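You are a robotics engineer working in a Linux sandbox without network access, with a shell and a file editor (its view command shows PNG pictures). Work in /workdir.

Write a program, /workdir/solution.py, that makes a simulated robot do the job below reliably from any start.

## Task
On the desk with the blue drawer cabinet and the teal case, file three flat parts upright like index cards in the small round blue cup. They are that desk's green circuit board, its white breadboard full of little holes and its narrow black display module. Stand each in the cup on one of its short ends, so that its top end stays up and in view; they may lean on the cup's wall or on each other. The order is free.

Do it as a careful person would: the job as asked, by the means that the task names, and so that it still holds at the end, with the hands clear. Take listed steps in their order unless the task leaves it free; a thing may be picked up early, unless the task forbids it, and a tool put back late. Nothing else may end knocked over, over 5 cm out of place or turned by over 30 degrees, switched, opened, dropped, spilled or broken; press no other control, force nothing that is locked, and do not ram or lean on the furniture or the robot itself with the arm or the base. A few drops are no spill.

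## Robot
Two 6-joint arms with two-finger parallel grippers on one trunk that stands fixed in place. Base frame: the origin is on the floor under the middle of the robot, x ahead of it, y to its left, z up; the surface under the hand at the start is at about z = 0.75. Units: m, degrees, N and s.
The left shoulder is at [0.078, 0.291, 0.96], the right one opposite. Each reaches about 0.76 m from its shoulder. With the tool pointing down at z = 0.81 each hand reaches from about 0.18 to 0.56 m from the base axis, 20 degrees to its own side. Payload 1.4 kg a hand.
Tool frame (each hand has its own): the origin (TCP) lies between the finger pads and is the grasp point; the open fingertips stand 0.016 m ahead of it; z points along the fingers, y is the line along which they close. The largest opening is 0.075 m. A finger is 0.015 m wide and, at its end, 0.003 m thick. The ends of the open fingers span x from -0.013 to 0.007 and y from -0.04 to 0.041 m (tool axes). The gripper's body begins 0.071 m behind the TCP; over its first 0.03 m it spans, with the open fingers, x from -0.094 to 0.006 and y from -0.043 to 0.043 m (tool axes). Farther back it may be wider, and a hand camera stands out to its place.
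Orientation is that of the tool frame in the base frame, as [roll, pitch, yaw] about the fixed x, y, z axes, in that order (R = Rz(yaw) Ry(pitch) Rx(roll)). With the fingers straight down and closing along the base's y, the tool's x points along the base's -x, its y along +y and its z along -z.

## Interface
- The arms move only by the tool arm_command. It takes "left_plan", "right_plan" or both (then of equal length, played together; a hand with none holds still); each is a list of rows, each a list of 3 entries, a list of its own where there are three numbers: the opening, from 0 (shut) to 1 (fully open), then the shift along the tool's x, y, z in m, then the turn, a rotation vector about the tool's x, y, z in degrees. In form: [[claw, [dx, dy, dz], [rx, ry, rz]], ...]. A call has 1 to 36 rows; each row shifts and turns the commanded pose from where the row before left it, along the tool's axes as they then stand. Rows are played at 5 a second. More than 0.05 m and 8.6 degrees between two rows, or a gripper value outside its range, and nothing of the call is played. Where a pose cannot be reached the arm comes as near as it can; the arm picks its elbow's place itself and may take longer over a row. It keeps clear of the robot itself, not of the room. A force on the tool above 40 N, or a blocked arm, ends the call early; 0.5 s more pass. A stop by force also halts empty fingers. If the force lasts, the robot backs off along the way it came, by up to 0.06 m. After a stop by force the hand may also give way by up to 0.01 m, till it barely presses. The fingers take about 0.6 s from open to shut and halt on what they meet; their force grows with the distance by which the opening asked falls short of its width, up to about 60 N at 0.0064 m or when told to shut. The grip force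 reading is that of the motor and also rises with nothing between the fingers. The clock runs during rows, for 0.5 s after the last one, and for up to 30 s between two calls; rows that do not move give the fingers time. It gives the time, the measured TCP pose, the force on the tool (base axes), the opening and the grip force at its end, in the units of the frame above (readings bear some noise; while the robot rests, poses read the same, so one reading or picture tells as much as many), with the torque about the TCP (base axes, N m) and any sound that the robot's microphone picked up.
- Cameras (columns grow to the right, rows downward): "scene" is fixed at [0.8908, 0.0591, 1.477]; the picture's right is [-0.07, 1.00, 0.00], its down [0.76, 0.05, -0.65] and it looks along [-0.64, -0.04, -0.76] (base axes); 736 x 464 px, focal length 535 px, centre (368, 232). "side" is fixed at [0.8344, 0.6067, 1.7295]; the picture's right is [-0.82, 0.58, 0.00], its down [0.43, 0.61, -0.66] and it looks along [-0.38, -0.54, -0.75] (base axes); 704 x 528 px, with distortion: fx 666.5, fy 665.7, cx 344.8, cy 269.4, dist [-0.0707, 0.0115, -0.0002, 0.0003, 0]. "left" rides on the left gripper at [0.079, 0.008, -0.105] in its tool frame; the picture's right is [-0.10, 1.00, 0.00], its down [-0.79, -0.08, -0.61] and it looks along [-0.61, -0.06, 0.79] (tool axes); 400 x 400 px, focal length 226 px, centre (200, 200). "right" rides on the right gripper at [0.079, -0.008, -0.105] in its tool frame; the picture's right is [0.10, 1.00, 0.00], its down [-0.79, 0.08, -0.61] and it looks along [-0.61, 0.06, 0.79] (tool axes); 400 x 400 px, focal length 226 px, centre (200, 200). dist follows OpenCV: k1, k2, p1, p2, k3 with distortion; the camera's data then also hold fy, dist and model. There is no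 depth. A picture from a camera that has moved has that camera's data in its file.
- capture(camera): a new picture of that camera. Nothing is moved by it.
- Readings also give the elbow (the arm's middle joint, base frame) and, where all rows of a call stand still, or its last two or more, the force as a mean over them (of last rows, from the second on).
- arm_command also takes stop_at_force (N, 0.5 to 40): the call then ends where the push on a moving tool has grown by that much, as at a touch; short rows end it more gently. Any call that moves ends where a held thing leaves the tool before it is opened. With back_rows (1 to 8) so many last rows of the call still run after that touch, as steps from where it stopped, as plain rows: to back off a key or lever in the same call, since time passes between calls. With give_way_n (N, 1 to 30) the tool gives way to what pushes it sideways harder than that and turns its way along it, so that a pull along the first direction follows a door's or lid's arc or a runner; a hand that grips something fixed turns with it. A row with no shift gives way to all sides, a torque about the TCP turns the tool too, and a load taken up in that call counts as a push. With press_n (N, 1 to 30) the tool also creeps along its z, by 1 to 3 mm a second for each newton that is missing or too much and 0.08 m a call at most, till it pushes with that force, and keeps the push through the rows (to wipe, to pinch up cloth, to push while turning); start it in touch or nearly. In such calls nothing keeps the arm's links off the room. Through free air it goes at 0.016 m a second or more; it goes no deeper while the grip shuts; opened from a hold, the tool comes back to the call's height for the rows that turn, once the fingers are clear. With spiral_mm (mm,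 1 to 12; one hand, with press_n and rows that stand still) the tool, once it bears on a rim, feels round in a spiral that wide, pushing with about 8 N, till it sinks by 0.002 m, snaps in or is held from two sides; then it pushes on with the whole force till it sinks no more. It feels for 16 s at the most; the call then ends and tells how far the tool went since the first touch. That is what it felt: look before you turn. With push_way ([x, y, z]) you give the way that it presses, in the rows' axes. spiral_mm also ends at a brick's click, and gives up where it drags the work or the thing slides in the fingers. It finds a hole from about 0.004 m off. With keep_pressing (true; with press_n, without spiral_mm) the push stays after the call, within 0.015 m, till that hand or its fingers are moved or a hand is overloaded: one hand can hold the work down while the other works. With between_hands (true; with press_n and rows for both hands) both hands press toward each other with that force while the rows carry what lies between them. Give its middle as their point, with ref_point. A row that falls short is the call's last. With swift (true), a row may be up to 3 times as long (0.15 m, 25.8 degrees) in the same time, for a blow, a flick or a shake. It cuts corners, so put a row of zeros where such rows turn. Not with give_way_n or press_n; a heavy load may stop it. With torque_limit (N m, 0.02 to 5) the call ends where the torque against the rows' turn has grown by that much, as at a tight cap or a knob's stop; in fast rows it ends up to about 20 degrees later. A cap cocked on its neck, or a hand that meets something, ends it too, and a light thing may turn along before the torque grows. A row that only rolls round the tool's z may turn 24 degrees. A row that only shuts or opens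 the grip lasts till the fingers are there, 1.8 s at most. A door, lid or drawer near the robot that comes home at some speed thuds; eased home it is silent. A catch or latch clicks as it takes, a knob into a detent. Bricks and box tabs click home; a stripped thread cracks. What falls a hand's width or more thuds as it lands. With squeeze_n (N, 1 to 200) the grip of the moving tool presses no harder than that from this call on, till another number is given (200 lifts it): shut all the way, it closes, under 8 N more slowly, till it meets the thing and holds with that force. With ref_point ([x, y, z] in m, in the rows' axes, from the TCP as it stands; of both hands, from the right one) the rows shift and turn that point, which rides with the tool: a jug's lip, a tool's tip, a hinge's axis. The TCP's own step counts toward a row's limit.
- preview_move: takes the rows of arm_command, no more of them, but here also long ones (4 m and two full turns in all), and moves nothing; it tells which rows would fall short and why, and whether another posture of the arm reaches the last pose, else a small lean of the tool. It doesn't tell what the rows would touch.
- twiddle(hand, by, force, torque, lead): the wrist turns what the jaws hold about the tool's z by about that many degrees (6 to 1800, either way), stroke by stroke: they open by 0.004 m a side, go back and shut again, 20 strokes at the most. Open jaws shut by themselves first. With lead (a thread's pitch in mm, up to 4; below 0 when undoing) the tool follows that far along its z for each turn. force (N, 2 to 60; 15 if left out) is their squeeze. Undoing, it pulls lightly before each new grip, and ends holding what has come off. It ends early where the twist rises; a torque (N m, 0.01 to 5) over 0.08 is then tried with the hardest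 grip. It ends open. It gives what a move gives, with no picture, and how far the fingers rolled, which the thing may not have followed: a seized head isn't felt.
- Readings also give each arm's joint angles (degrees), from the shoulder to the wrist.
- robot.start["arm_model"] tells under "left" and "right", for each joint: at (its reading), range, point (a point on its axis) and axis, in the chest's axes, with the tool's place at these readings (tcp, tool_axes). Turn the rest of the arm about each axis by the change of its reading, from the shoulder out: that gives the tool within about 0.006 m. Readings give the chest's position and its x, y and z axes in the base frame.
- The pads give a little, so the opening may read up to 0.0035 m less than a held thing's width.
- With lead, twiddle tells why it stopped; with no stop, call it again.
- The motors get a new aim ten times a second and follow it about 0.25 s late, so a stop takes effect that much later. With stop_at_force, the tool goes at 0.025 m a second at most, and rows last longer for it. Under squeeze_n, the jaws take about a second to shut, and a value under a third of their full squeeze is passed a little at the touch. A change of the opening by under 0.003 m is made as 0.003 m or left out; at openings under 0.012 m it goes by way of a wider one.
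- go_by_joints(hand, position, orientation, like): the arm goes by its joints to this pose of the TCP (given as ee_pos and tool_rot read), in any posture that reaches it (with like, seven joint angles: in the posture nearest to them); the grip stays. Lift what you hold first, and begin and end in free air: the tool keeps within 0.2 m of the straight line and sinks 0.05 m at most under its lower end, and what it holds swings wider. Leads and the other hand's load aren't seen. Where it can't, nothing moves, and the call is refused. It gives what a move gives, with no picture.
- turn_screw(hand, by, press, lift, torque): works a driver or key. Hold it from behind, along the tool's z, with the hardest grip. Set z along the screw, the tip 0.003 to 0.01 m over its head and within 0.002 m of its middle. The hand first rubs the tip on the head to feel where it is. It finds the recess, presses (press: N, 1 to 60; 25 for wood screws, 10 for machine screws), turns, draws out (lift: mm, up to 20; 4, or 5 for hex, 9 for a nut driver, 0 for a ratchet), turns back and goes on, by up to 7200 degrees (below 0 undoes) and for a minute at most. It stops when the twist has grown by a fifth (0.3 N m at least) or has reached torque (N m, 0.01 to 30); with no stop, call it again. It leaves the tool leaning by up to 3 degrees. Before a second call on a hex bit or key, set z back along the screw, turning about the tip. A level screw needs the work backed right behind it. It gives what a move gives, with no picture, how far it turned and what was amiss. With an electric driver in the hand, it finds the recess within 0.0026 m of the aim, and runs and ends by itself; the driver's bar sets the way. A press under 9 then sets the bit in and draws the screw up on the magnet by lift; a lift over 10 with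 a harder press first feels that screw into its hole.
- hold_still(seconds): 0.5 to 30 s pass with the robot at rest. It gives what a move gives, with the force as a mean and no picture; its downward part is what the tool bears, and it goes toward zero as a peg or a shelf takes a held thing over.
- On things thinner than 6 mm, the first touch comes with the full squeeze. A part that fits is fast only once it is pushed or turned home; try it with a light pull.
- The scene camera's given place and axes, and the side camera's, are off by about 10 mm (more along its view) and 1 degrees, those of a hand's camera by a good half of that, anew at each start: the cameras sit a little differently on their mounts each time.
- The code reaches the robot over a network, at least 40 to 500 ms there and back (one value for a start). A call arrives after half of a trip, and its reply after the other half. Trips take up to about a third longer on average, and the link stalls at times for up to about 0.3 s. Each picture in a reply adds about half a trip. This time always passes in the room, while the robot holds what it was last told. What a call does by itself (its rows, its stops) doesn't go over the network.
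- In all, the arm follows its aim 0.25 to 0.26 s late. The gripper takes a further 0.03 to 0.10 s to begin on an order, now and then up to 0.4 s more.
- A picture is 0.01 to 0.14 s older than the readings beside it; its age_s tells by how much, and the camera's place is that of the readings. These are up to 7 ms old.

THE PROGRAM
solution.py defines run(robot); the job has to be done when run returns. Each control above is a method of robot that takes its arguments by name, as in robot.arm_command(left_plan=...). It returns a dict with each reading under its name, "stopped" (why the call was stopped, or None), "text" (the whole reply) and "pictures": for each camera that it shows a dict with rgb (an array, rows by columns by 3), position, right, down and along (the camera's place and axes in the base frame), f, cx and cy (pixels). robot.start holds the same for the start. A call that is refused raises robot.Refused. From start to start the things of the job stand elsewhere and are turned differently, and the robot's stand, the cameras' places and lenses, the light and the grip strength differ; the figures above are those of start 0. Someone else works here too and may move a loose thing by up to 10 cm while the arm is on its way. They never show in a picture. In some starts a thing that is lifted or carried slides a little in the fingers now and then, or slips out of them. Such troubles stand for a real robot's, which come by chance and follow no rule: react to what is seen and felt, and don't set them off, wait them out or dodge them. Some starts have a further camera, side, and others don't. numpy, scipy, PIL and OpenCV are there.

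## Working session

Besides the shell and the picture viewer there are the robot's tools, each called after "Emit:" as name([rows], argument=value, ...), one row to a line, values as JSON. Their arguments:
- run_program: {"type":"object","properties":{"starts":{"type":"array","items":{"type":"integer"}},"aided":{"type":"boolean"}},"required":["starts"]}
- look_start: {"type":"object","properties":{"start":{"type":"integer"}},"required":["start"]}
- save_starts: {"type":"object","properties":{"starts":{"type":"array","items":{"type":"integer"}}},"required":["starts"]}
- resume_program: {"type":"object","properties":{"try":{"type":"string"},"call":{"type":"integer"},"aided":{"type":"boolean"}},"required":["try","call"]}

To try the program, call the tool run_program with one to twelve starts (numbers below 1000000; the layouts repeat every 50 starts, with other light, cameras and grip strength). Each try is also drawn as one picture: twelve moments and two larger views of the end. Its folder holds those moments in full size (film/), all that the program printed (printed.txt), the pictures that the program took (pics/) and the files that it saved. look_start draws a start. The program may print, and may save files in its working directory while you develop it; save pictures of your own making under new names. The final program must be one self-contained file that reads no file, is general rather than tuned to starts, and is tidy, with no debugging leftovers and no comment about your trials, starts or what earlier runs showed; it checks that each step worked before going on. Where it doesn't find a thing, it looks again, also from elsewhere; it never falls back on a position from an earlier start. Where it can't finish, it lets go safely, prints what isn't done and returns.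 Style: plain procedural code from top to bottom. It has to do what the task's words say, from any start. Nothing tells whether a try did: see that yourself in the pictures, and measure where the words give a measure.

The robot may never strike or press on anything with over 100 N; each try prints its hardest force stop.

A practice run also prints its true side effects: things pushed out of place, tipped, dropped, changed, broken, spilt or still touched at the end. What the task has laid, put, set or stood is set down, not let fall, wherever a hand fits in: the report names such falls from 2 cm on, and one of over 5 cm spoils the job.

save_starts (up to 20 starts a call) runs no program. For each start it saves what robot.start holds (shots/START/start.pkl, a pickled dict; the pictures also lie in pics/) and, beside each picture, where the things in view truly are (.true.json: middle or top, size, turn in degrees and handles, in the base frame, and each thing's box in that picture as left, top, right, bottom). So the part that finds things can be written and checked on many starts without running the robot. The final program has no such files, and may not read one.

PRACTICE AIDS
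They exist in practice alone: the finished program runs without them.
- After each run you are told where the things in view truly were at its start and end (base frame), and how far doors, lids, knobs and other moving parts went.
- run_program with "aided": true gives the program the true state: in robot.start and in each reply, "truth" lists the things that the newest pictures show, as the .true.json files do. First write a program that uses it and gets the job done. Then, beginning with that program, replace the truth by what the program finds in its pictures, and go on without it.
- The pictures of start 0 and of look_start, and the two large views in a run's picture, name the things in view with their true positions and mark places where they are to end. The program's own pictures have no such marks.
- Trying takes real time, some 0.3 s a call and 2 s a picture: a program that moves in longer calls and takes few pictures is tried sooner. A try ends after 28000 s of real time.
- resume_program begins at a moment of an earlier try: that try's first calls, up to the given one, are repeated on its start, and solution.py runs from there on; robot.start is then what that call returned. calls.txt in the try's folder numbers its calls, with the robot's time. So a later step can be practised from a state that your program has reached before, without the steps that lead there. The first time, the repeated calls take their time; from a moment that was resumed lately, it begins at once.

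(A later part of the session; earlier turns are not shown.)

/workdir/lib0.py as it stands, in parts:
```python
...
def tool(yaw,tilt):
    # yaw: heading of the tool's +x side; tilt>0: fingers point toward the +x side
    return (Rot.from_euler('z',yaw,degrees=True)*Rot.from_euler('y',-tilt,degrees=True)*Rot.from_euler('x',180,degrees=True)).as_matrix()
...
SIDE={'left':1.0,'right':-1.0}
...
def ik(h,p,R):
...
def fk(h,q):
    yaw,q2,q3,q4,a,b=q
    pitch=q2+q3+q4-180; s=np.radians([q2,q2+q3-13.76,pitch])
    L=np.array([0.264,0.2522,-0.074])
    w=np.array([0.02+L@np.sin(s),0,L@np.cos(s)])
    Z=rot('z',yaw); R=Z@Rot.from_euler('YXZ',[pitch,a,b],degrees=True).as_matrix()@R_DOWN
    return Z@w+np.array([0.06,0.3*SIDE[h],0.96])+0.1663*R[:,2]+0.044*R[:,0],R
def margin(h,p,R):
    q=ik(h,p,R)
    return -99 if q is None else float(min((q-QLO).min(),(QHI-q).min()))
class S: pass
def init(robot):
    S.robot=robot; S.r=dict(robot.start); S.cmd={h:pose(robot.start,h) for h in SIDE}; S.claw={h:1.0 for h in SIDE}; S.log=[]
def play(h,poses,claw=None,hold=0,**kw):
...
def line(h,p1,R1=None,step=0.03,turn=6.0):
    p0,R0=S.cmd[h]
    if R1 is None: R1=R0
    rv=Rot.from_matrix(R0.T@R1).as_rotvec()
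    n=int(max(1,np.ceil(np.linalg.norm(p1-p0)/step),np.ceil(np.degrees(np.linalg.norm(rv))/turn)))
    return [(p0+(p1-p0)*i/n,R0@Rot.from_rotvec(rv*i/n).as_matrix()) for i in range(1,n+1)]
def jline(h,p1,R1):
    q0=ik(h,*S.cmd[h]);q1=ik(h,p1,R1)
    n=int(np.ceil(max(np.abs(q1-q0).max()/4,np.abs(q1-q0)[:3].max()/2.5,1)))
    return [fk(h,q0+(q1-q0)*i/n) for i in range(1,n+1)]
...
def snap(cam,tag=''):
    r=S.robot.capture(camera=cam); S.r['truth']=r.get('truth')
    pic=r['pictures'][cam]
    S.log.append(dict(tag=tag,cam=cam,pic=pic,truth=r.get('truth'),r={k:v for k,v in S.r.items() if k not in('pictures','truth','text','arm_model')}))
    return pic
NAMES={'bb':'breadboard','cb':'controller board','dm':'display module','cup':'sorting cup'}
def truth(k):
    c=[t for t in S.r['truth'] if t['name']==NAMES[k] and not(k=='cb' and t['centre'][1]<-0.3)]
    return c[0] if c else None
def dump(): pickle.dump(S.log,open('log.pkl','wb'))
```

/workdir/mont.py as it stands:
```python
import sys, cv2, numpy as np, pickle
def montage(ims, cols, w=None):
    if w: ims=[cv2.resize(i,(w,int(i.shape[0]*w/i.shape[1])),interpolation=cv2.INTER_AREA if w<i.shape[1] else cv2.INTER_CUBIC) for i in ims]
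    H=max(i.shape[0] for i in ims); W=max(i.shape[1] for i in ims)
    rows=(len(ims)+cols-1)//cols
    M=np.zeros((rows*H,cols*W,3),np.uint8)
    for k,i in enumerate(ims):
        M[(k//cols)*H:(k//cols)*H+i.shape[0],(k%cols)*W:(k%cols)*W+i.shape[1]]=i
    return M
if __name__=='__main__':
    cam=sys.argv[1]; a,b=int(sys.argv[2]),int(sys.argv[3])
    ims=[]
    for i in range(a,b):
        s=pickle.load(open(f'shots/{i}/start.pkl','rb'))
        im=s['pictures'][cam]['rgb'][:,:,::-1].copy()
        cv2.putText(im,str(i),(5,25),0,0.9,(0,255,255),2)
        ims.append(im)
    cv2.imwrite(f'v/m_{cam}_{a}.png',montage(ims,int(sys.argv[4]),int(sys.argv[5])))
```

```bash
cd /workdir; head -52 runs/004_start8/printed.txt | cut -c1-220; ls runs/004_start8; python3 -c "
import pickle,cv2,numpy as np
from mont import montage
L=pickle.load(open('runs/004_start8/log.pkl','rb'))
ims=[]
for e in L:
    if e['cam']=='right':
        im=e['pic']['rgb'][:,:,::-1].copy(); cv2.putText(im,e['tag'],(5,390),0,0.7,(0,255,255),2); ims.append(im)
cv2.imwrite('v/a.png',montage(ims,6,330))
"
```

```text
bb margin 11.465741106034585 goal [ 0.3631 -0.1246  0.7654]
hover 10.3 [0.3585, -0.1208, 0.8781] [-179.8, -25.1, 174.1] lag [  4.6  -3.8 -12.7] [ 0.7  4.8 -1.2] F [-5.0, -1.5, 0.2] [-0.03, -0.1, 0.02] w 0.075 0.0 []
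   settle [ -1.5769  -0.8581 -17.2436] [ 0.5321  4.6698 -0.9994] -> [-0.7769  1.3419  3.7564] [ 0.0981  0.0888 -0.1499]
   settle [-0.7769  1.3419  3.7564] [ 0.0981  0.0888 -0.1499] -> [-0.0769  0.3419  3.2564] [ 0.1597 -0.1202 -0.2002]
   settle [-0.0769  0.3419  3.2564] [ 0.1597 -0.1202 -0.2002] -> [2.0231 0.4419 1.0564] [-0.0126 -0.8045  0.0494]
low 15.1 [0.3611, -0.125, 0.7943] [-179.9, -30.8, 172.9] lag [-0.4  1.3 -9.2] [ 0.8  3.8 -1.3] F [0.5, 0.0, 0.2] [-0.07, -0.06, 0.01] w 0.075 0.0 []
 down 17.1 [0.3627, -0.1239, 0.7918] [179.8, -30.3, 173.1] lag [ -2.    0.2 -14.7] [ 0.6  4.4 -1.3] F [-1.6, -0.6, 0.6] [-0.06, 0.02, 0.03] w 0.075 0.1 []
 down 18.7 [0.3616, -0.1236, 0.7824] [179.9, -30.7, 173.0] lag [ -0.9  -0.1 -13.3] [ 0.6  4.  -1.3] F [-3.6, -2.1, 1.3] [-0.06, 0.05, 0.02] w 0.075 0.1 []
 down 20.4 [0.3614, -0.1233, 0.7792] [180.0, -31.0, 173.0] lag [ -0.7  -0.4 -18.1] [ 0.7  3.6 -1.3] F [-5.4, -2.8, 3.8] [0.0, -0.31, -0.04] w 0.075 0.0 []
 down 22.1 [0.3615, -0.1233, 0.7794] [-179.9, -31.3, 172.9] lag [ -0.8  -0.4 -26.3] [ 0.7  3.3 -1.3] F [-4.1, -2.4, 4.8] [0.08, -0.47, -0.13] w 0.075 0.2 []
 down 23.8 [0.3614, -0.123, 0.7792] [179.7, -31.7, 173.2] lag [ -0.7  -0.7 -34.1] [ 0.3  3.  -1.4] F [-7.6, -3.4, 8.7] [0.17, -0.68, -0.13] w 0.0748 0.0 []
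 down 25.5 [0.3619, -0.1226, 0.7789] [178.8, -32.1, 173.7] lag [ -1.2  -1.1 -41.8] [-0.5  2.7 -1.4] F [-6.9, -3.8, 10.9] [0.3, -1.08, -0.13] w 0.0748 0.0 []
 down 27.1 [0.3626, -0.1222, 0.7788] [178.5, -32.6, 173.8] lag [ -1.9  -1.5 -49.7] [-0.8  2.2 -1.3] F [-5.4, -3.2, 13.3] [0.4, -1.32, -0.21] w 0.0748 0.1 []
shut 29.7 [0.3705, -0.1022, 0.773] [173.7, -29.8, 176.9] lag [ -9.8 -21.5 -43.9] [-4.6  5.4 -1.9] F [-2.3, 3.0, 12.3] [-0.01, -1.35, 0.34] w 0.0 46.0 []
{'name': 'breadboard', 'centre': [0.326, -0.12, 0.754], 'size': [0.084, 0.055, 0.009], 'yaw': -7.0, 'tilt': 0, 'foot_top_z': [0.75, 0.759]}
up 32.2 [0.3578, -0.1208, 0.8031] [178.9, -31.5, 173.6] lag [ 2.9 -2.9 -4. ] [-0.3  3.3 -1.3] F [-0.4, 0.1, -0.6] [0.12, -0.05, 0.0] w 0.0 46.0 []
{'name': 'breadboard', 'centre': [0.326, -0.12, 0.754], 'size': [0.084, 0.055, 0.009], 'yaw': -7.0, 'tilt': 0, 'foot_top_z': [0.75, 0.759]}
turned 39.7 [0.3915, -0.0966, 0.9087] [-176.7, 52.4, -146.4] lag [ 8.5 -3.4 -8.7] [ 0.5  3.1 -1. ] F [4.6, 2.6, 0.1] [0.0, 0.1, -0.04] w 0.0 45.7 []
{'name': 'breadboard', 'centre': [0.326, -0.12, 0.754], 'size': [0.084, 0.055, 0.009], 'yaw': -7.0, 'tilt': 0, 'foot_top_z': [0.75, 0.759]}
back 49.2 [0.3604, -0.1233, 0.7719] [-179.9, -31.8, 172.7] lag [  0.3  -0.4 -27.8] [ 0.7  2.8 -1.1] F [-4.3, -1.7, 5.7] [-0.08, -0.09, 0.02] w 0.0 46.3 []
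{'name': 'breadboard', 'centre': [0.33, -0.091, 0.754], 'size': [0.084, 0.055, 0.009], 'yaw': -2.0, 'tilt': 0, 'foot_top_z': [0.75, 0.759]}
dm margin 21.853849436407472 goal [0.3674 0.0158 0.7654]
hover 59.7 [0.3572, 0.0169, 0.8678] [-179.4, -33.0, -22.6] lag [10.2 -1.1 -2.4] [ 0.7  3.  -0.7] F [-0.3, -3.0, -1.4] [0.12, 0.1, 0.01] w 0.0745 0.1 []
   settle [  3.5124  -5.3674 -12.4436] [-0.6219  3.7456 -0.9578] -> [-1.9876  5.2326  0.5564] [1.0614 0.747  0.0067]
   settle [-1.9876  5.2326  0.5564] [1.0614 0.747  0.0067] -> [-0.0876  0.4326  0.4564] [ 0.162  -0.2853 -0.1505]
low 63.4 [0.3675, 0.0154, 0.7949] [179.7, -29.8, -22.7] lag [  1.4   0.3 -11.4] [ 0.6  4.2 -1.1] F [-2.3, -2.8, -0.1] [-0.04, -0.05, 0.01] w 0.0745 0.1 []
 down 65.3 [0.3675, 0.0159, 0.7887] [179.6, -29.8, -22.6] lag [  1.4  -0.2 -13.2] [ 0.7  4.2 -1.1] F [-2.0, -2.5, 0.8] [-0.07, -0.04, 0.06] w 0.0745 0.0 []
 down 67.0 [0.3678, 0.0169, 0.7814] [179.8, -29.8, -22.7] lag [  1.1  -1.2 -13.9] [ 0.5  4.2 -1.1] F [0.1, -1.2, 0.9] [-0.07, -0.02, 0.02] w 0.0745 0.0 []
 down 68.7 [0.368, 0.017, 0.7759] [179.8, -29.8, -22.8] lag [  0.9  -1.3 -16.4] [ 0.5  4.2 -1. ] F [-1.1, -2.5, 2.5] [0.08, 0.03, 0.08] w 0.0745 0.1 []
 down 70.4 [0.3683, 0.0167, 0.7754] [179.6, -30.5, -22.9] lag [  0.6  -1.  -23.9] [ 1.   4.8 -0.8] F [-4.3, -5.1, 6.2] [0.19, 0.06, 0.14] w 0.0743 0.1 []
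 down 72.1 [0.3681, 0.017, 0.7748] [179.4, -31.6, -22.7] lag [  0.8  -1.3 -31.3] [ 1.5  5.8 -0.9] F [-5.5, -6.5, 9.0] [0.22, 0.03, 0.19] w 0.0743 0.1 []
 down 73.8 [0.3675, 0.017, 0.7741] [179.2, -32.6, -22.6] lag [  1.4  -1.3 -38.6] [ 2.1  6.6 -1. ] F [-7.8, -6.9, 12.2] [0.35, 0.03, 0.27] w 0.0741 0.0 []
 down 75.5 [0.3672, 0.0171, 0.7736] [178.9, -33.8, -22.2] lag [  1.7  -1.4 -46.1] [ 2.8  7.6 -1.2] F [-10.8, -7.7, 16.3] [0.44, 0.03, 0.36] w 0.0739 0.0 []
shut 77.8 [0.3778, 0.0262, 0.7735] [-177.9, -33.9, -23.7] lag [ -8.9 -10.5 -46. ] [ 0.4  8.8 -1.3] F [-3.5, -1.2, 12.7] [-0.05, 0.75, -0.09] w 0.0353 60.8 []
{'name': 'display module', 'centre': [0.408, -0.002, 0.755], 'size': [0.08, 0.036, 0.01], 'yaw': -27.0, 'tilt': 1, 'foot_top_z': [0.75, 0.76]}
up 80.5 [0.3632, 0.0153, 0.7998] [178.2, -29.4, -21.8] lag [ 5.7  0.4 -2.3] [ 1.6  3.3 -1.3] F [0.9, 2.4, -3.0] [-0.03, -0.05, 0.0] w 0.0347 59.9 []
{'name': 'display module', 'centre': [0.39, -0.012, 0.772], 'size': [0.08, 0.036, 0.01], 'yaw': -25.0, 'tilt': 1, 'foot_top_z': [0.766, 0.778]}
turned 86.8 [0.3903, -0.0966, 0.9085] [-175.1, 52.0, -145.1] lag [ 9.7 -3.4 -8.5] [ 1.5  3.3 -1.1] F [3.0, 2.3, -0.2] [-0.11, 0.02, -0.01] w 0.0347 60.0 []
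{'name': 'display module', 'centre': [0.401, -0.095, 0.87], 'size': [0.08, 0.036, 0.01], 'yaw': -144.0, 'tilt': 79, 'foot_top_z': [0.829, 0.91]}
back 95.1 [0.3754, 0.0204, 0.7804] [-179.0, -33.2, -23.6] lag [ -6.5  -4.7 -37.9] [ 0.9  7.8 -0.8] F [-3.2, -3.8, 10.5] [-0.15, 0.23, -0.04] w 0.0347 59.8 []
{'name': 'display module', 'centre': [0.4, -0.02, 0.755], 'size': [0.08, 0.036, 0.01], 'yaw': -25.0, 'tilt': 0, 'foot_top_z': [0.75, 0.76]}
cb margin 38.38261426883123 goal [0.2979 0.0366 0.7654]
hover 108.3 [0.2884, 0.0384, 0.8713] [177.7, -26.0, 147.6] lag [ 9.5 -1.8 -5.9] [ 0.5  4.5 -1.5] F [-1.9, -2.0, 0.2] [-0.01, -0.04, 0.02] w 0.0748 0.1 []
   settle [ 2.6038 -3.4378 -7.7436] [ 0.298   4.7335 -1.1329] -> [0.7038 1.5622 3.2564] [ 0.6818 -0.2369  0.1012]
   settle [0.7038 1.5622 3.2564] [ 0.6818 -0.2369  0.1012] -> [0.4038 0.6622 1.2564] [-0.0183 -0.4763  0.1491]
   settle [0.4038 0.6622 1.2564] [-0.0183 -0.4763  0.1491] -> [1.3038 0.2622 1.3564] [-0.0166 -0.4764 -0.2509]
low 113.1 [0.2966, 0.0363, 0.794] [-179.7, -30.4, 145.1] lag [ 5.  -1.  -1.9] [ 0.9  3.6 -1.1] F [-1.2, -0.8, -0.7] [0.0, 0.01, -0.01] w 0.0748 0.0 []
 down 115.0 [0.2986, 0.038, 0.7928] [179.4, -30.2, 145.5] lag [ 3.  -2.7 -8.7] [ 0.4  4.2 -1. ] F [-0.9, -1.4, 0.9] [-0.02, 0.04, -0.05] w 0.0748 0.0 []
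 down 116.7 [0.2985, 0.0372, 0.7846] [179.7, -30.3, 145.4] lag [ 3.1 -1.9 -8.5] [ 0.6  3.9 -1.1] F [-2.6, -1.3, 1.1] [-0.06, 0.05, -0.03] w 0.0748 0.1 []
 down 118.4 [0.2983, 0.0369, 0.7758] [179.8, -30.3, 145.4] lag [ 3.3 -1.6 -7.7] [ 0.6  3.9 -1.1] F [-3.3, -1.5, 1.1] [-0.07, 0.04, -0.03] w 0.0748 0.1 []
 down 120.1 [0.2986, 0.0363, 0.7696] [179.9, -30.5, 145.4] lag [ 3.  -1.  -9.5] [ 0.6  3.7 -1.2] F [-4.1, -3.1, 3.1] [0.01, -0.04, -0.04] w 0.0748 0.0 []
 down 121.8 [0.2989, 0.0362, 0.7686] [179.5, -31.0, 145.9] lag [  2.7  -0.9 -16.5] [ 0.   3.5 -1.5] F [-4.6, -2.3, 4.8] [-0.05, -0.13, -0.03] w 0.0745 0.0 []
calls.txt
film
film.png
log.pkl
pics
printed.txt
solution.py
```

View /workdir/v/a.png

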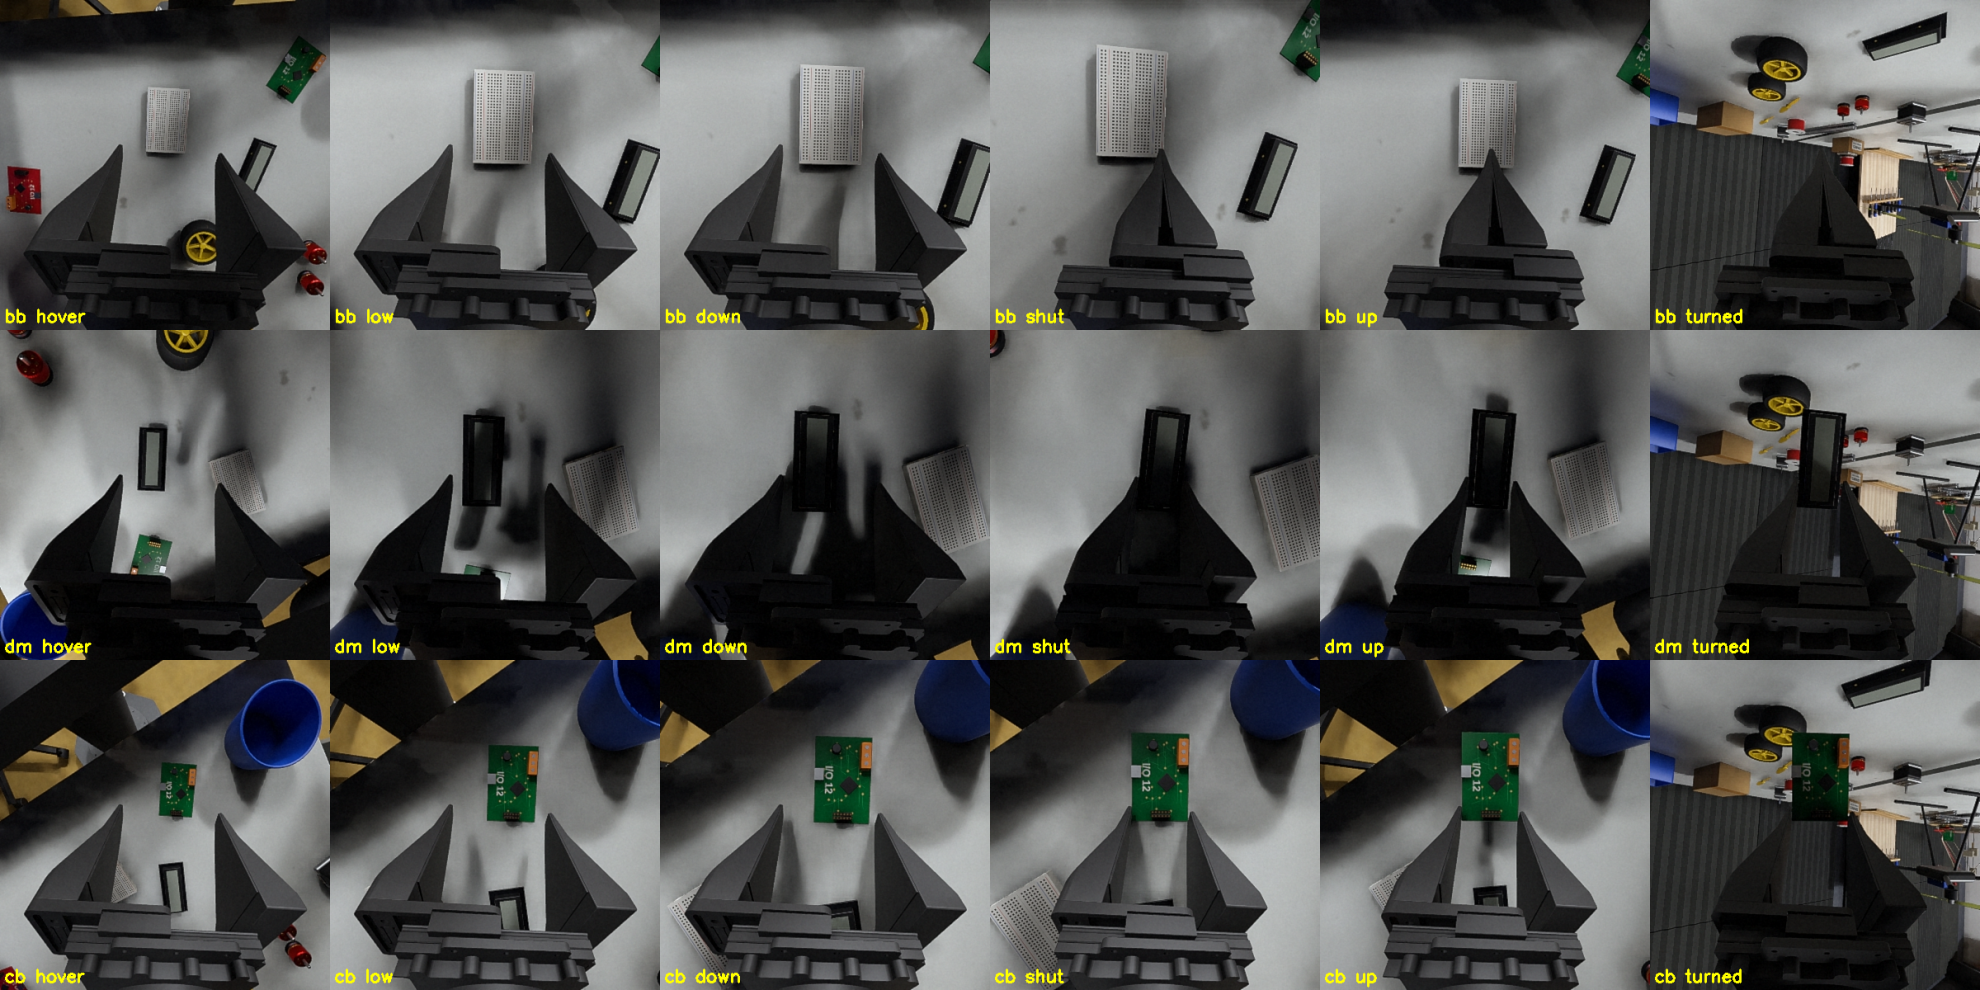

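```bash
cd /workdir; python3 -c "
import pickle,cv2,numpy as np
from mont import montage
L=pickle.load(open('runs/004_start8/log.pkl','rb'))
ims=[]
for e in L:
    if e['cam']=='right' and e['tag'] in('bb up','dm turned','cb up'):
        im=e['pic']['rgb'][40:230,140:280,::-1].copy(); im=(255*(im/255.)**0.6).astype(np.uint8); ims.append(cv2.resize(im,None,fx=4.5,fy=4.5,interpolation=cv2.INTER_CUBIC))
cv2.imwrite('v/a.png',montage(ims,3))
import json
def hit(p,u,v,z):
    d=np.array(p['along'])+np.array(p['right'])*(u-p['cx'])/p['f']+np.array(p['down'])*(v-p['cy'])/p['f']
    return np.array(p['position'])+d*(z-p['position'][2])/d[2]
s=pickle.load(open('shots/0/start.pkl','rb'))['pictures']
print(hit(s['scene'],584,183,1.052),hit(s['scene'],682,240,1.052),hit(s['side'],457,331,1.052),hit(s['side'],445,513,1.052))
s=pickle.load(open('shots/23/start.pkl','rb'))['pictures']
print(hit(s['scene'],(1733-1280)*1.15,(1289-1209)*1.15,1.052),hit(s['scene'],(1790-1280)*1.15,(1286-1209)*1.15,1.052))
print([t for t in json.load(open('shots/7/pics/000_scene.true.json'))['things'] if 'quad' in t['name']])
"
```

```text
[0.44312318 0.27262485 1.052     ] [0.52069095 0.35715373 1.052     ] [0.43702641 0.28703203 1.052     ] [0.59984592 0.45230861 1.052     ]
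[0.2801486  0.32795562 1.052     ] [0.28429845 0.45821547 1.052     ]
[{'name': 'quadcopter propeller', 'centre': [0.475, 0.375, 1.052], 'moves': 'turns', 'axis': [0.0, 0.0, 1.0], 'pivot': [0.475, 0.375, 1.05], 'now': 0.0, 'shut_open': [0.0, 360.0], 'box': [434, 289, 460, 405]}]
```

View /workdir/v/a.png

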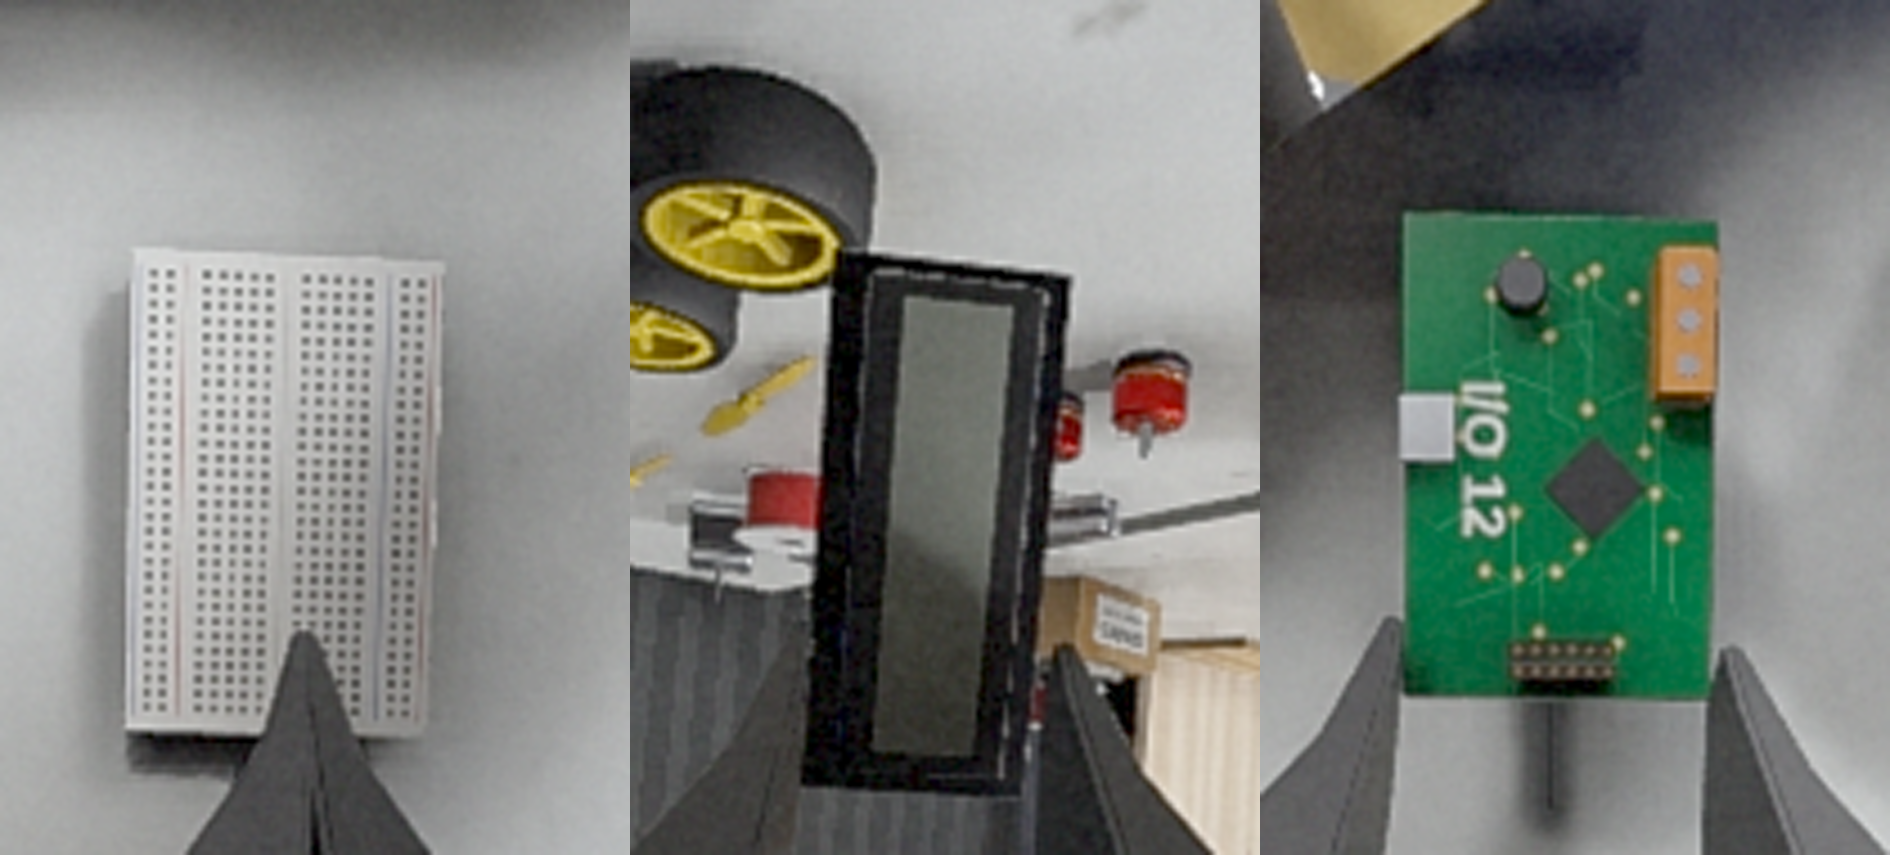

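```bash
cd /workdir
cat lib0.py > solution.py; cat >> solution.py <<'E'
def goq(h,q):
    return play(h,jline(h,*fk(h,np.array(q,float))))
def run(robot):
    init(robot)
    rng=np.random.default_rng(int(robot.start['right_ee_pos'][0]*1e4))
    T={k:truth(k) for k in NAMES}
    for h in SIDE:
        q=ik(h,*S.cmd[h]); goq(h,[q[0],-30,100,70,0,0]); goq(h,[-25*SIDE[h],-40,90,80,0,0])
    snap('scene','parked'); snap('left','parked'); snap('right','parked')
    h='right'
    for k in ['bb','dm','cb']:
        t=T[k]; c=np.array(t['centre']); L,W,_=t['size']; n=0
        for trial in range(200):
            yaw=t['yaw']+180*rng.integers(2); a=rng.choice([20,20,20,10,0,-15,-30])
            R=tool(yaw,a); d=np.array([np.cos(np.radians(yaw)),np.sin(np.radians(yaw)),0])
            tip=c-d*(L/2-0.010)*np.sign(a+.1); tip[2]=0.75
            p=tip-R@np.array([-0.003,0,0.016])
            if min(margin(h,p+[0,0,z],R) for z in(0.05,0.1))<3: continue
            if n==0:
                q=ik(h,p+[0,0,0.1],R); q[3]-=25; q[1]-=10; goq(h,q)
            play(h,jline(h,p+[0,0,0.1],R),hold=1); snap(h,k+' hover')
            play(h,line(h,p+[0,0,0.055],R),hold=1); snap(h,k+' low')
            play(h,line(h,p+[0,0,0.1],R)); n+=1
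            if n==3: break
        q=ik(h,*S.cmd[h]); q[3]-=20; q[1]-=10; goq(h,q)
    c=np.array(T['cup']['centre']); rad=np.degrees(np.arctan2(c[1]+0.3,c[0]-0.06))
    for dy,back,z,a in [(0,0.06,0.90,-45),(0,0.02,0.89,-55),(-25,0.04,0.88,-55),(20,0.05,0.90,-50),(0,0.08,0.87,-55)]:
        R=tool(rad+180+dy,a); u=np.array([np.cos(np.radians(rad+dy)),np.sin(np.radians(rad+dy)),0])
        p=c-u*back; p[2]=z
        if margin(h,p,R)>2: play(h,jline(h,p,R),hold=1); snap(h,'cup')
    play(h,[],claw=0.5,hold=4); snap(h,'half'); play(h,[],claw=0.0,hold=4); snap(h,'shut')
    dump()
E

```

```text
(no output)
```

Emit:
run_program(starts=[2,13,16,27], aided=true)

```text
start 2: the program ran to its end; ended at 124 s after 73 calls; force stops 0; side effects: none; picture: runs/005_start2/film.png
truly, at the start (base frame, m): breadboard middle [0.355, -0.082, 0.754], turned -20.0 degrees; spare cup top [0.407, 0.176, 0.754], turned 30.0 degrees; controller board middle [0.341, 0.048, 0.755], turned 30.0 degrees; display module middle [0.483, -0.149, 0.755], turned 19.0 degrees; sorting cup middle [0.407, 0.176, 0.78], turned 30.0 degrees; controller board middle [0.46, -0.334, 0.755], turned 170.0 degrees; quadcopter propeller middle [0.525, 0.375, 1.052], turned to 0.0 degrees (shut 0.0, open 360.0); stepper motor middle [0.61, 0.195, 0.779], turned -169.0 degrees; robot wheel middle [0.619, -0.081, 0.762], turned -156.0 degrees; screwdriver middle [0.406, -0.417, 0.761], turned 164.0 degrees; drone motor middle [0.651, 0.09, 0.767], turned -172.0 degrees; servo middle [0.398, -0.492, 0.764], turned 176.0 degrees; robot wheel middle [0.713, -0.081, 0.762], turned 173.0 degrees; drone motor middle [0.706, 0.091, 0.767], turned 176.0 degrees
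truly, at the end (base frame, m): breadboard middle [0.355, -0.082, 0.754], turned -20.0 degrees; spare cup top [0.407, 0.176, 0.754], turned 30.0 degrees; controller board middle [0.341, 0.048, 0.755], turned 30.0 degrees; display module middle [0.483, -0.149, 0.755], turned 19.0 degrees; sorting cup middle [0.407, 0.176, 0.78], turned 30.0 degrees; stepper motor middle [0.61, 0.195, 0.779], turned -169.0 degrees; drone motor middle [0.651, 0.09, 0.767], turned -172.0 degrees; robot wheel middle [0.619, -0.081, 0.762], turned -156.0 degrees; drone motor middle [0.706, 0.091, 0.767], turned 176.0 degrees; quadcopter propeller middle [0.525, 0.375, 1.052], turned to 0.0 degrees (shut 0.0, open 360.0); robot wheel middle [0.713, -0.081, 0.762], turned 173.0 degrees
truly, parts that move: quadcopter propeller turns from 0 (shut) to 360 (open) degrees: 0 at the start, 0 to 0 on the way, 0 at the end

start 13: the program ran to its end; ended at 109 s after 75 calls; force stops 0; side effects: none; picture: runs/005_start13/film.png
truly, at the start (base frame, m): breadboard middle [0.269, -0.116, 0.754], turned 104.0 degrees; spare cup top [0.344, 0.163, 0.754], turned 40.0 degrees; controller board middle [0.283, -0.001, 0.755], turned 172.0 degrees; display module middle [0.385, -0.164, 0.755], turned 147.0 degrees; sorting cup middle [0.344, 0.163, 0.78], turned 40.0 degrees; stepper motor middle [0.578, 0.156, 0.779], turned -169.0 degrees; quadcopter propeller middle [0.525, 0.375, 1.052], turned to 0.0 degrees (shut 0.0, open 360.0); controller board middle [0.46, -0.334, 0.755], turned 170.0 degrees; drone motor middle [0.618, 0.052, 0.767], turned -172.0 degrees; robot wheel middle [0.587, -0.119, 0.762], turned -156.0 degrees; screwdriver middle [0.406,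 -0.417, 0.761], turned 164.0 degrees; drone motor middle [0.673, 0.053, 0.767], turned 176.0 degrees; servo middle [0.398, -0.492, 0.764], turned 176.0 degrees; robot wheel middle [0.681, -0.119, 0.762], turned 173.0 degrees
truly, at the end (base frame, m): breadboard middle [0.269, -0.116, 0.754], turned 104.0 degrees; spare cup top [0.344, 0.163, 0.754], turned 40.0 degrees; controller board middle [0.283, -0.001, 0.755], turned 172.0 degrees; display module middle [0.385, -0.164, 0.755], turned 147.0 degrees; sorting cup middle [0.344, 0.163, 0.78], turned 40.0 degrees; stepper motor middle [0.578, 0.156, 0.779], turned -169.0 degrees; drone motor middle [0.618, 0.052, 0.767], turned -172.0 degrees; robot wheel middle [0.587, -0.119, 0.762], turned -156.0 degrees; drone motor middle [0.673, 0.053, 0.767], turned 176.0 degrees; quadcopter propeller middle [0.525, 0.375, 1.052], turned to 0.0 degrees (shut 0.0, open 360.0); robot wheel middle [0.681, -0.119, 0.762], turned 173.0 degrees
truly, parts that move: quadcopter propeller turns from 0 (shut) to 360 (open) degrees: 0 at the start, 0 to 0 on the way, 0 at the end

start 16: the program ran to its end; ended at 99 s after 73 calls; force stops 0; side effects: none; picture: runs/005_start16/film.png
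truly, at the start (base frame, m): breadboard middle [0.369, -0.214, 0.754], turned 49.0 degrees; spare cup top [0.493, 0.048, 0.754], turned 115.0 degrees; controller board middle [0.373, -0.031, 0.755], turned -148.0 degrees; display module middle [0.513, -0.158, 0.755], turned -108.0 degrees; sorting cup middle [0.493, 0.048, 0.78], turned 115.0 degrees; controller board middle [0.41, -0.334, 0.755], turned 170.0 degrees; screwdriver middle [0.356, -0.417, 0.761], turned 164.0 degrees; stepper motor middle [0.59, 0.195, 0.779], turned -169.0 degrees; robot wheel middle [0.6, -0.081, 0.762], turned -156.0 degrees; quadcopter propeller middle [0.475, 0.375, 1.052], turned to 0.0 degrees (shut 0.0, open 360.0); drone motor middle [0.631, 0.09, 0.767], turned -172.0 degrees; servo middle [0.348, -0.492, 0.764], turned 176.0 degrees
truly, at the end (base frame, m): breadboard middle [0.438, -0.229, 0.754], turned 50.0 degrees; spare cup top [0.493, 0.048, 0.754], turned 115.0 degrees; controller board middle [0.373, -0.031, 0.755], turned -148.0 degrees; display module middle [0.513, -0.158, 0.755], turned -108.0 degrees; sorting cup middle [0.493, 0.048, 0.78], turned 115.0 degrees; robot wheel middle [0.6, -0.081, 0.762], turned -156.0 degrees; drone motor middle [0.631, 0.09, 0.767], turned -172.0 degrees; stepper motor middle [0.59, 0.195, 0.779], turned -169.0 degrees; drone motor middle [0.686, 0.091, 0.767], turned 176.0 degrees; robot wheel middle [0.694, -0.081, 0.762], turned 173.0 degrees; quadcopter propeller middle [0.475, 0.375, 1.052], turned to 0.0 degrees (shut 0.0, open 360.0); controller board middle [0.41, -0.334, 0.755], turned 170.0 degrees; propeller middle [0.776, -0.002, 0.753], turned -175.0 degrees; screwdriver middle [0.356, -0.417, 0.761],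 turned 164.0 degrees
truly, parts that move: quadcopter propeller turns from 0 (shut) to 360 (open) degrees: 0 at the start, 0 to 0 on the way, 0 at the end

start 27: the program ran to its end; ended at 119 s after 74 calls; force stops 0; side effects: none; picture: runs/005_start27/film.png
truly, at the start (base frame, m): breadboard middle [0.298, -0.169, 0.754], turned -99.0 degrees; spare cup top [0.307, 0.155, 0.754], turned 117.0 degrees; controller board middle [0.341, -0.006, 0.755], turned -119.0 degrees; display module middle [0.436, -0.066, 0.755], turned -41.0 degrees; sorting cup middle [0.307, 0.155, 0.78], turned 117.0 degrees; controller board middle [0.46, -0.334, 0.755], turned 170.0 degrees; quadcopter propeller middle [0.525, 0.375, 1.052], turned to 0.0 degrees (shut 0.0, open 360.0); stepper motor middle [0.578, 0.136, 0.779], turned -169.0 degrees; robot wheel middle [0.587, -0.14, 0.762], turned -156.0 degrees; screwdriver middle [0.406, -0.417, 0.761], turned 164.0 degrees; drone motor middle [0.618, 0.031, 0.767], turned -172.0 degrees; servo middle [0.398, -0.492, 0.764], turned 176.0 degrees; drone motor middle [0.673, 0.033, 0.767], turned 176.0 degrees
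truly, at the end (base frame, m): breadboard middle [0.298, -0.169, 0.754], turned -99.0 degrees; spare cup top [0.307, 0.155, 0.754], turned 117.0 degrees; controller board middle [0.341, -0.006, 0.755], turned -119.0 degrees; display module middle [0.436, -0.066, 0.755], turned -41.0 degrees; sorting cup middle [0.307, 0.155, 0.78], turned 117.0 degrees; stepper motor middle [0.578, 0.136, 0.779], turned -169.0 degrees; drone motor middle [0.618, 0.031, 0.767], turned -172.0 degrees; quadcopter propeller middle [0.525, 0.375, 1.052], turned to 0.0 degrees (shut 0.0, open 360.0); robot wheel middle [0.587, -0.14, 0.762], turned -156.0 degrees; drone motor middle [0.673, 0.033, 0.767], turned 176.0 degrees
truly, parts that move: quadcopter propeller turns from 0 (shut) to 360 (open) degrees: 0 at the start, 0 to 0 on the way, 0 at the end
```

```bash
cd /workdir; python3 -c "
import pickle,cv2,numpy as np
from mont import montage
ims=[]
for st in [2,13,16,27]:
  L=pickle.load(open(f'runs/005_start{st}/log.pkl','rb'))
  print(st,[e['tag'] for e in L if e['tag']=='cup'].__len__(),[[t['centre'] for t in e['truth'] if t['name']=='breadboard'] for e in L[:6]])
  C=[e for e in L if e['tag']=='cup']
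  for e in [L[1],L[2],C[0],C[1],C[-1],L[-2]]:
        im=e['pic']['rgb'][:,:,::-1].copy(); cv2.putText(im,e['tag'],(5,390),0,0.7,(0,255,255),2); ims.append(im)
cv2.imwrite('v/a.png',montage(ims,6,300))
"
```

```text
2 5 [[[0.355, -0.082, 0.754]], [[0.355, -0.082, 0.754]], [[0.355, -0.082, 0.754]], [[0.355, -0.082, 0.754]], [[0.355, -0.082, 0.754]], [[0.355, -0.082, 0.754]]]
13 5 [[[0.269, -0.116, 0.754]], [[0.269, -0.116, 0.754]], [[0.269, -0.116, 0.754]], [[0.269, -0.116, 0.754]], [[0.269, -0.116, 0.754]], [[0.269, -0.116, 0.754]]]
16 5 [[[0.369, -0.214, 0.754]], [[0.369, -0.214, 0.754]], [[0.369, -0.214, 0.754]], [[0.369, -0.214, 0.754]], [[0.428, -0.227, 0.755]], [[0.438, -0.229, 0.754]]]
27 5 [[[0.298, -0.169, 0.754]], [[0.298, -0.169, 0.754]], [[0.298, -0.169, 0.754]], [[0.298, -0.169, 0.754]], [[0.298, -0.169, 0.754]], [[0.298, -0.169, 0.754]]]
```

View /workdir/v/a.png

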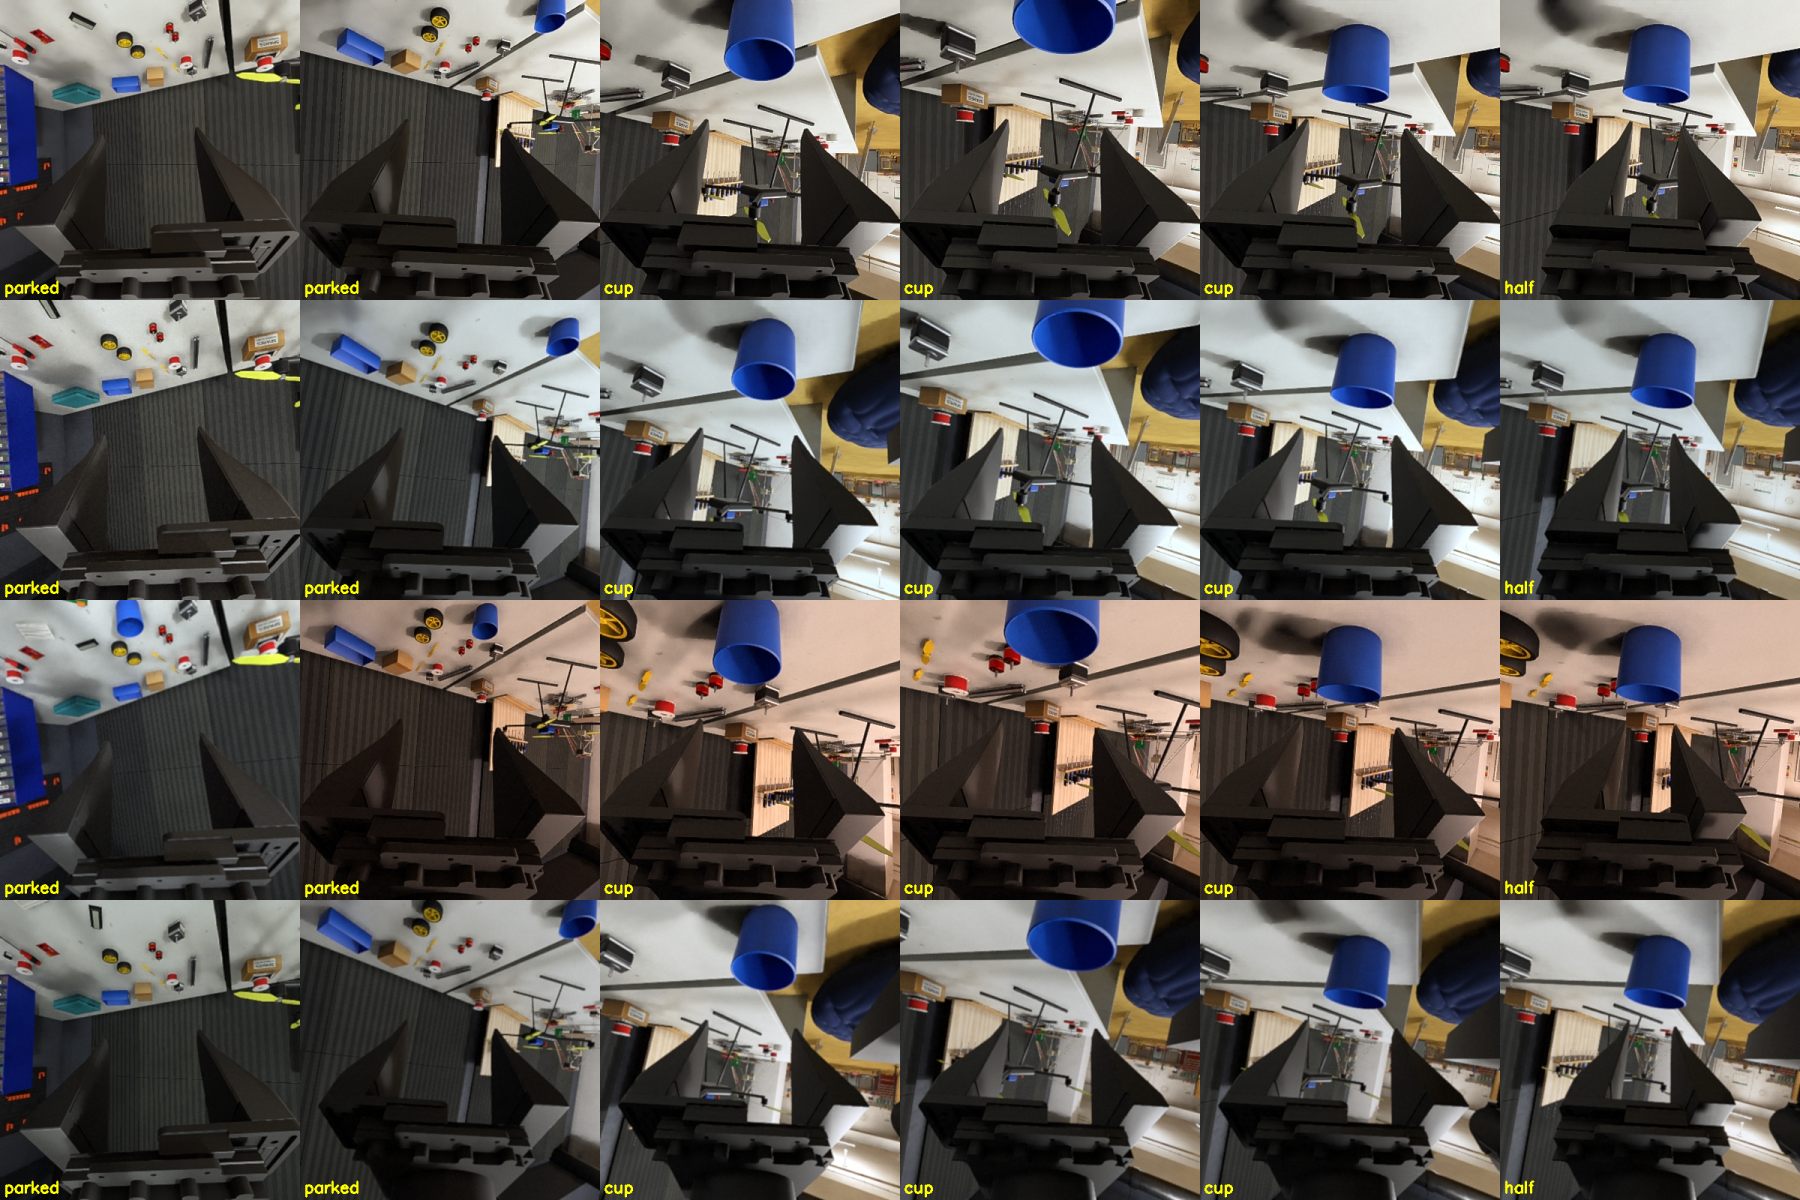

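```bash
cd /workdir; cat > t2.py <<'E'
import pickle,cv2,numpy as np
from mont import montage
L={e['tag']:e for e in pickle.load(open('runs/004_start8/log.pkl','rb')) if e['cam']=='right'}
def px(x,y,k): return [(x-630*k+0.5)/4.5-0.5+140,(y+0.5)/4.5-0.5+40]
ims=[]
for tag,k,cs,(l,w) in [('bb up',0,[(133,248),(445,260),(428,736),(125,730)],(83,54.5)),('dm turned',1,[(836,252),(1073,276),(1020,796),(801,785)],(80,36)),('cb up',2,[(1404,212),(1719,221),(1710,699),(1403,694)],(70,45))]:
    src=np.float32([px(x,y,k) for x,y in cs]); s=8; cx,cy=300,400
    dst=np.float32([[cx-w*s/2,cy-l*s/2],[cx+w*s/2,cy-l*s/2],[cx+w*s/2,cy+l*s/2],[cx-w*s/2,cy+l*s/2]])
    im=L[tag]['pic']['rgb'][:,:,::-1]; im=(255*(im/255.)**0.6).astype(np.uint8)
    o=cv2.warpPerspective(im,cv2.getPerspectiveTransform(src,dst),(600,800),flags=cv2.INTER_CUBIC)
    if k==0:
        g=o[:,:,1].astype(float); from scipy.signal import find_peaks
        print('cols',(find_peaks(-g[150:550].mean(0),prominence=3)[0]-cx)/s); print('rows',(find_peaks(-g[:,100:230].mean(1),prominence=3)[0]-cy)/s)
    for i in range(-40,41,10):
        cv2.putText(o,str(i),(2,cy+i*s+4),0,0.45,(0,0,255),1); cv2.line(o,(30,cy+i*s),(50,cy+i*s),(0,0,255))
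        cv2.putText(o,str(i),(cx+i*s-10,15),0,0.45,(0,0,255),1); cv2.line(o,(cx+i*s,20),(cx+i*s,40),(0,0,255))
    ims.append(o)
    obj=np.float32([[l/2,w/2,0],[l/2,-w/2,0],[-l/2,-w/2,0],[-l/2,w/2,0]])/1000
    K=np.array([[226.4,0,199.5],[0,226.4,199.5],[0,0,1]])
    ok,rv,tv=cv2.solvePnP(obj,src,K,None,flags=cv2.SOLVEPNP_SQPNP); print(tag,tv.ravel(),cv2.projectPoints(obj,rv,tv,K,None)[0].reshape(-1,2)-src)
cv2.imwrite('v/a.png',montage(ims,3))
E
python3 t2.py
```

```text
cols [-28.25  -26.    -23.625 -20.75  -18.25  -14.375 -11.5    -8.875  -6.125
  -3.5    -0.375   3.      5.75    8.375  11.125  13.875  17.625  20.25
  23.125  25.375  28.   ]
rows [-42.375 -37.5   -35.    -32.375 -29.75  -27.125 -24.5   -22.    -19.375
 -16.75  -14.125 -11.625  -9.     -6.375  -3.875  -1.25    1.375   3.875
   6.5     9.125  11.625  14.25   16.75   19.375  21.875  24.5    27.125
  29.625  32.125  34.75   37.375  43.125]
bb up [ 0.00247717 -0.03902346  0.1794146 ] [[-0.33799744  0.05078125]
 [ 0.25700378  0.18039703]
 [ 0.0947876  -0.06234741]
 [-0.02093506 -0.16191101]]
dm turned [ 0.00518461 -0.0278628   0.15740198] [[-0.44685364 -0.20755768]
 [ 0.27835083  0.45391083]
 [ 0.26890564 -0.11129761]
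 [-0.12939453 -0.12266541]]
cb up [ 0.00440824 -0.03822541  0.14849036] [[ 0.72384644 -0.12252808]
 [-0.5692749  -0.27428436]
 [-0.03004456  0.04476929]
 [-0.11779785  0.3518982 ]]
```

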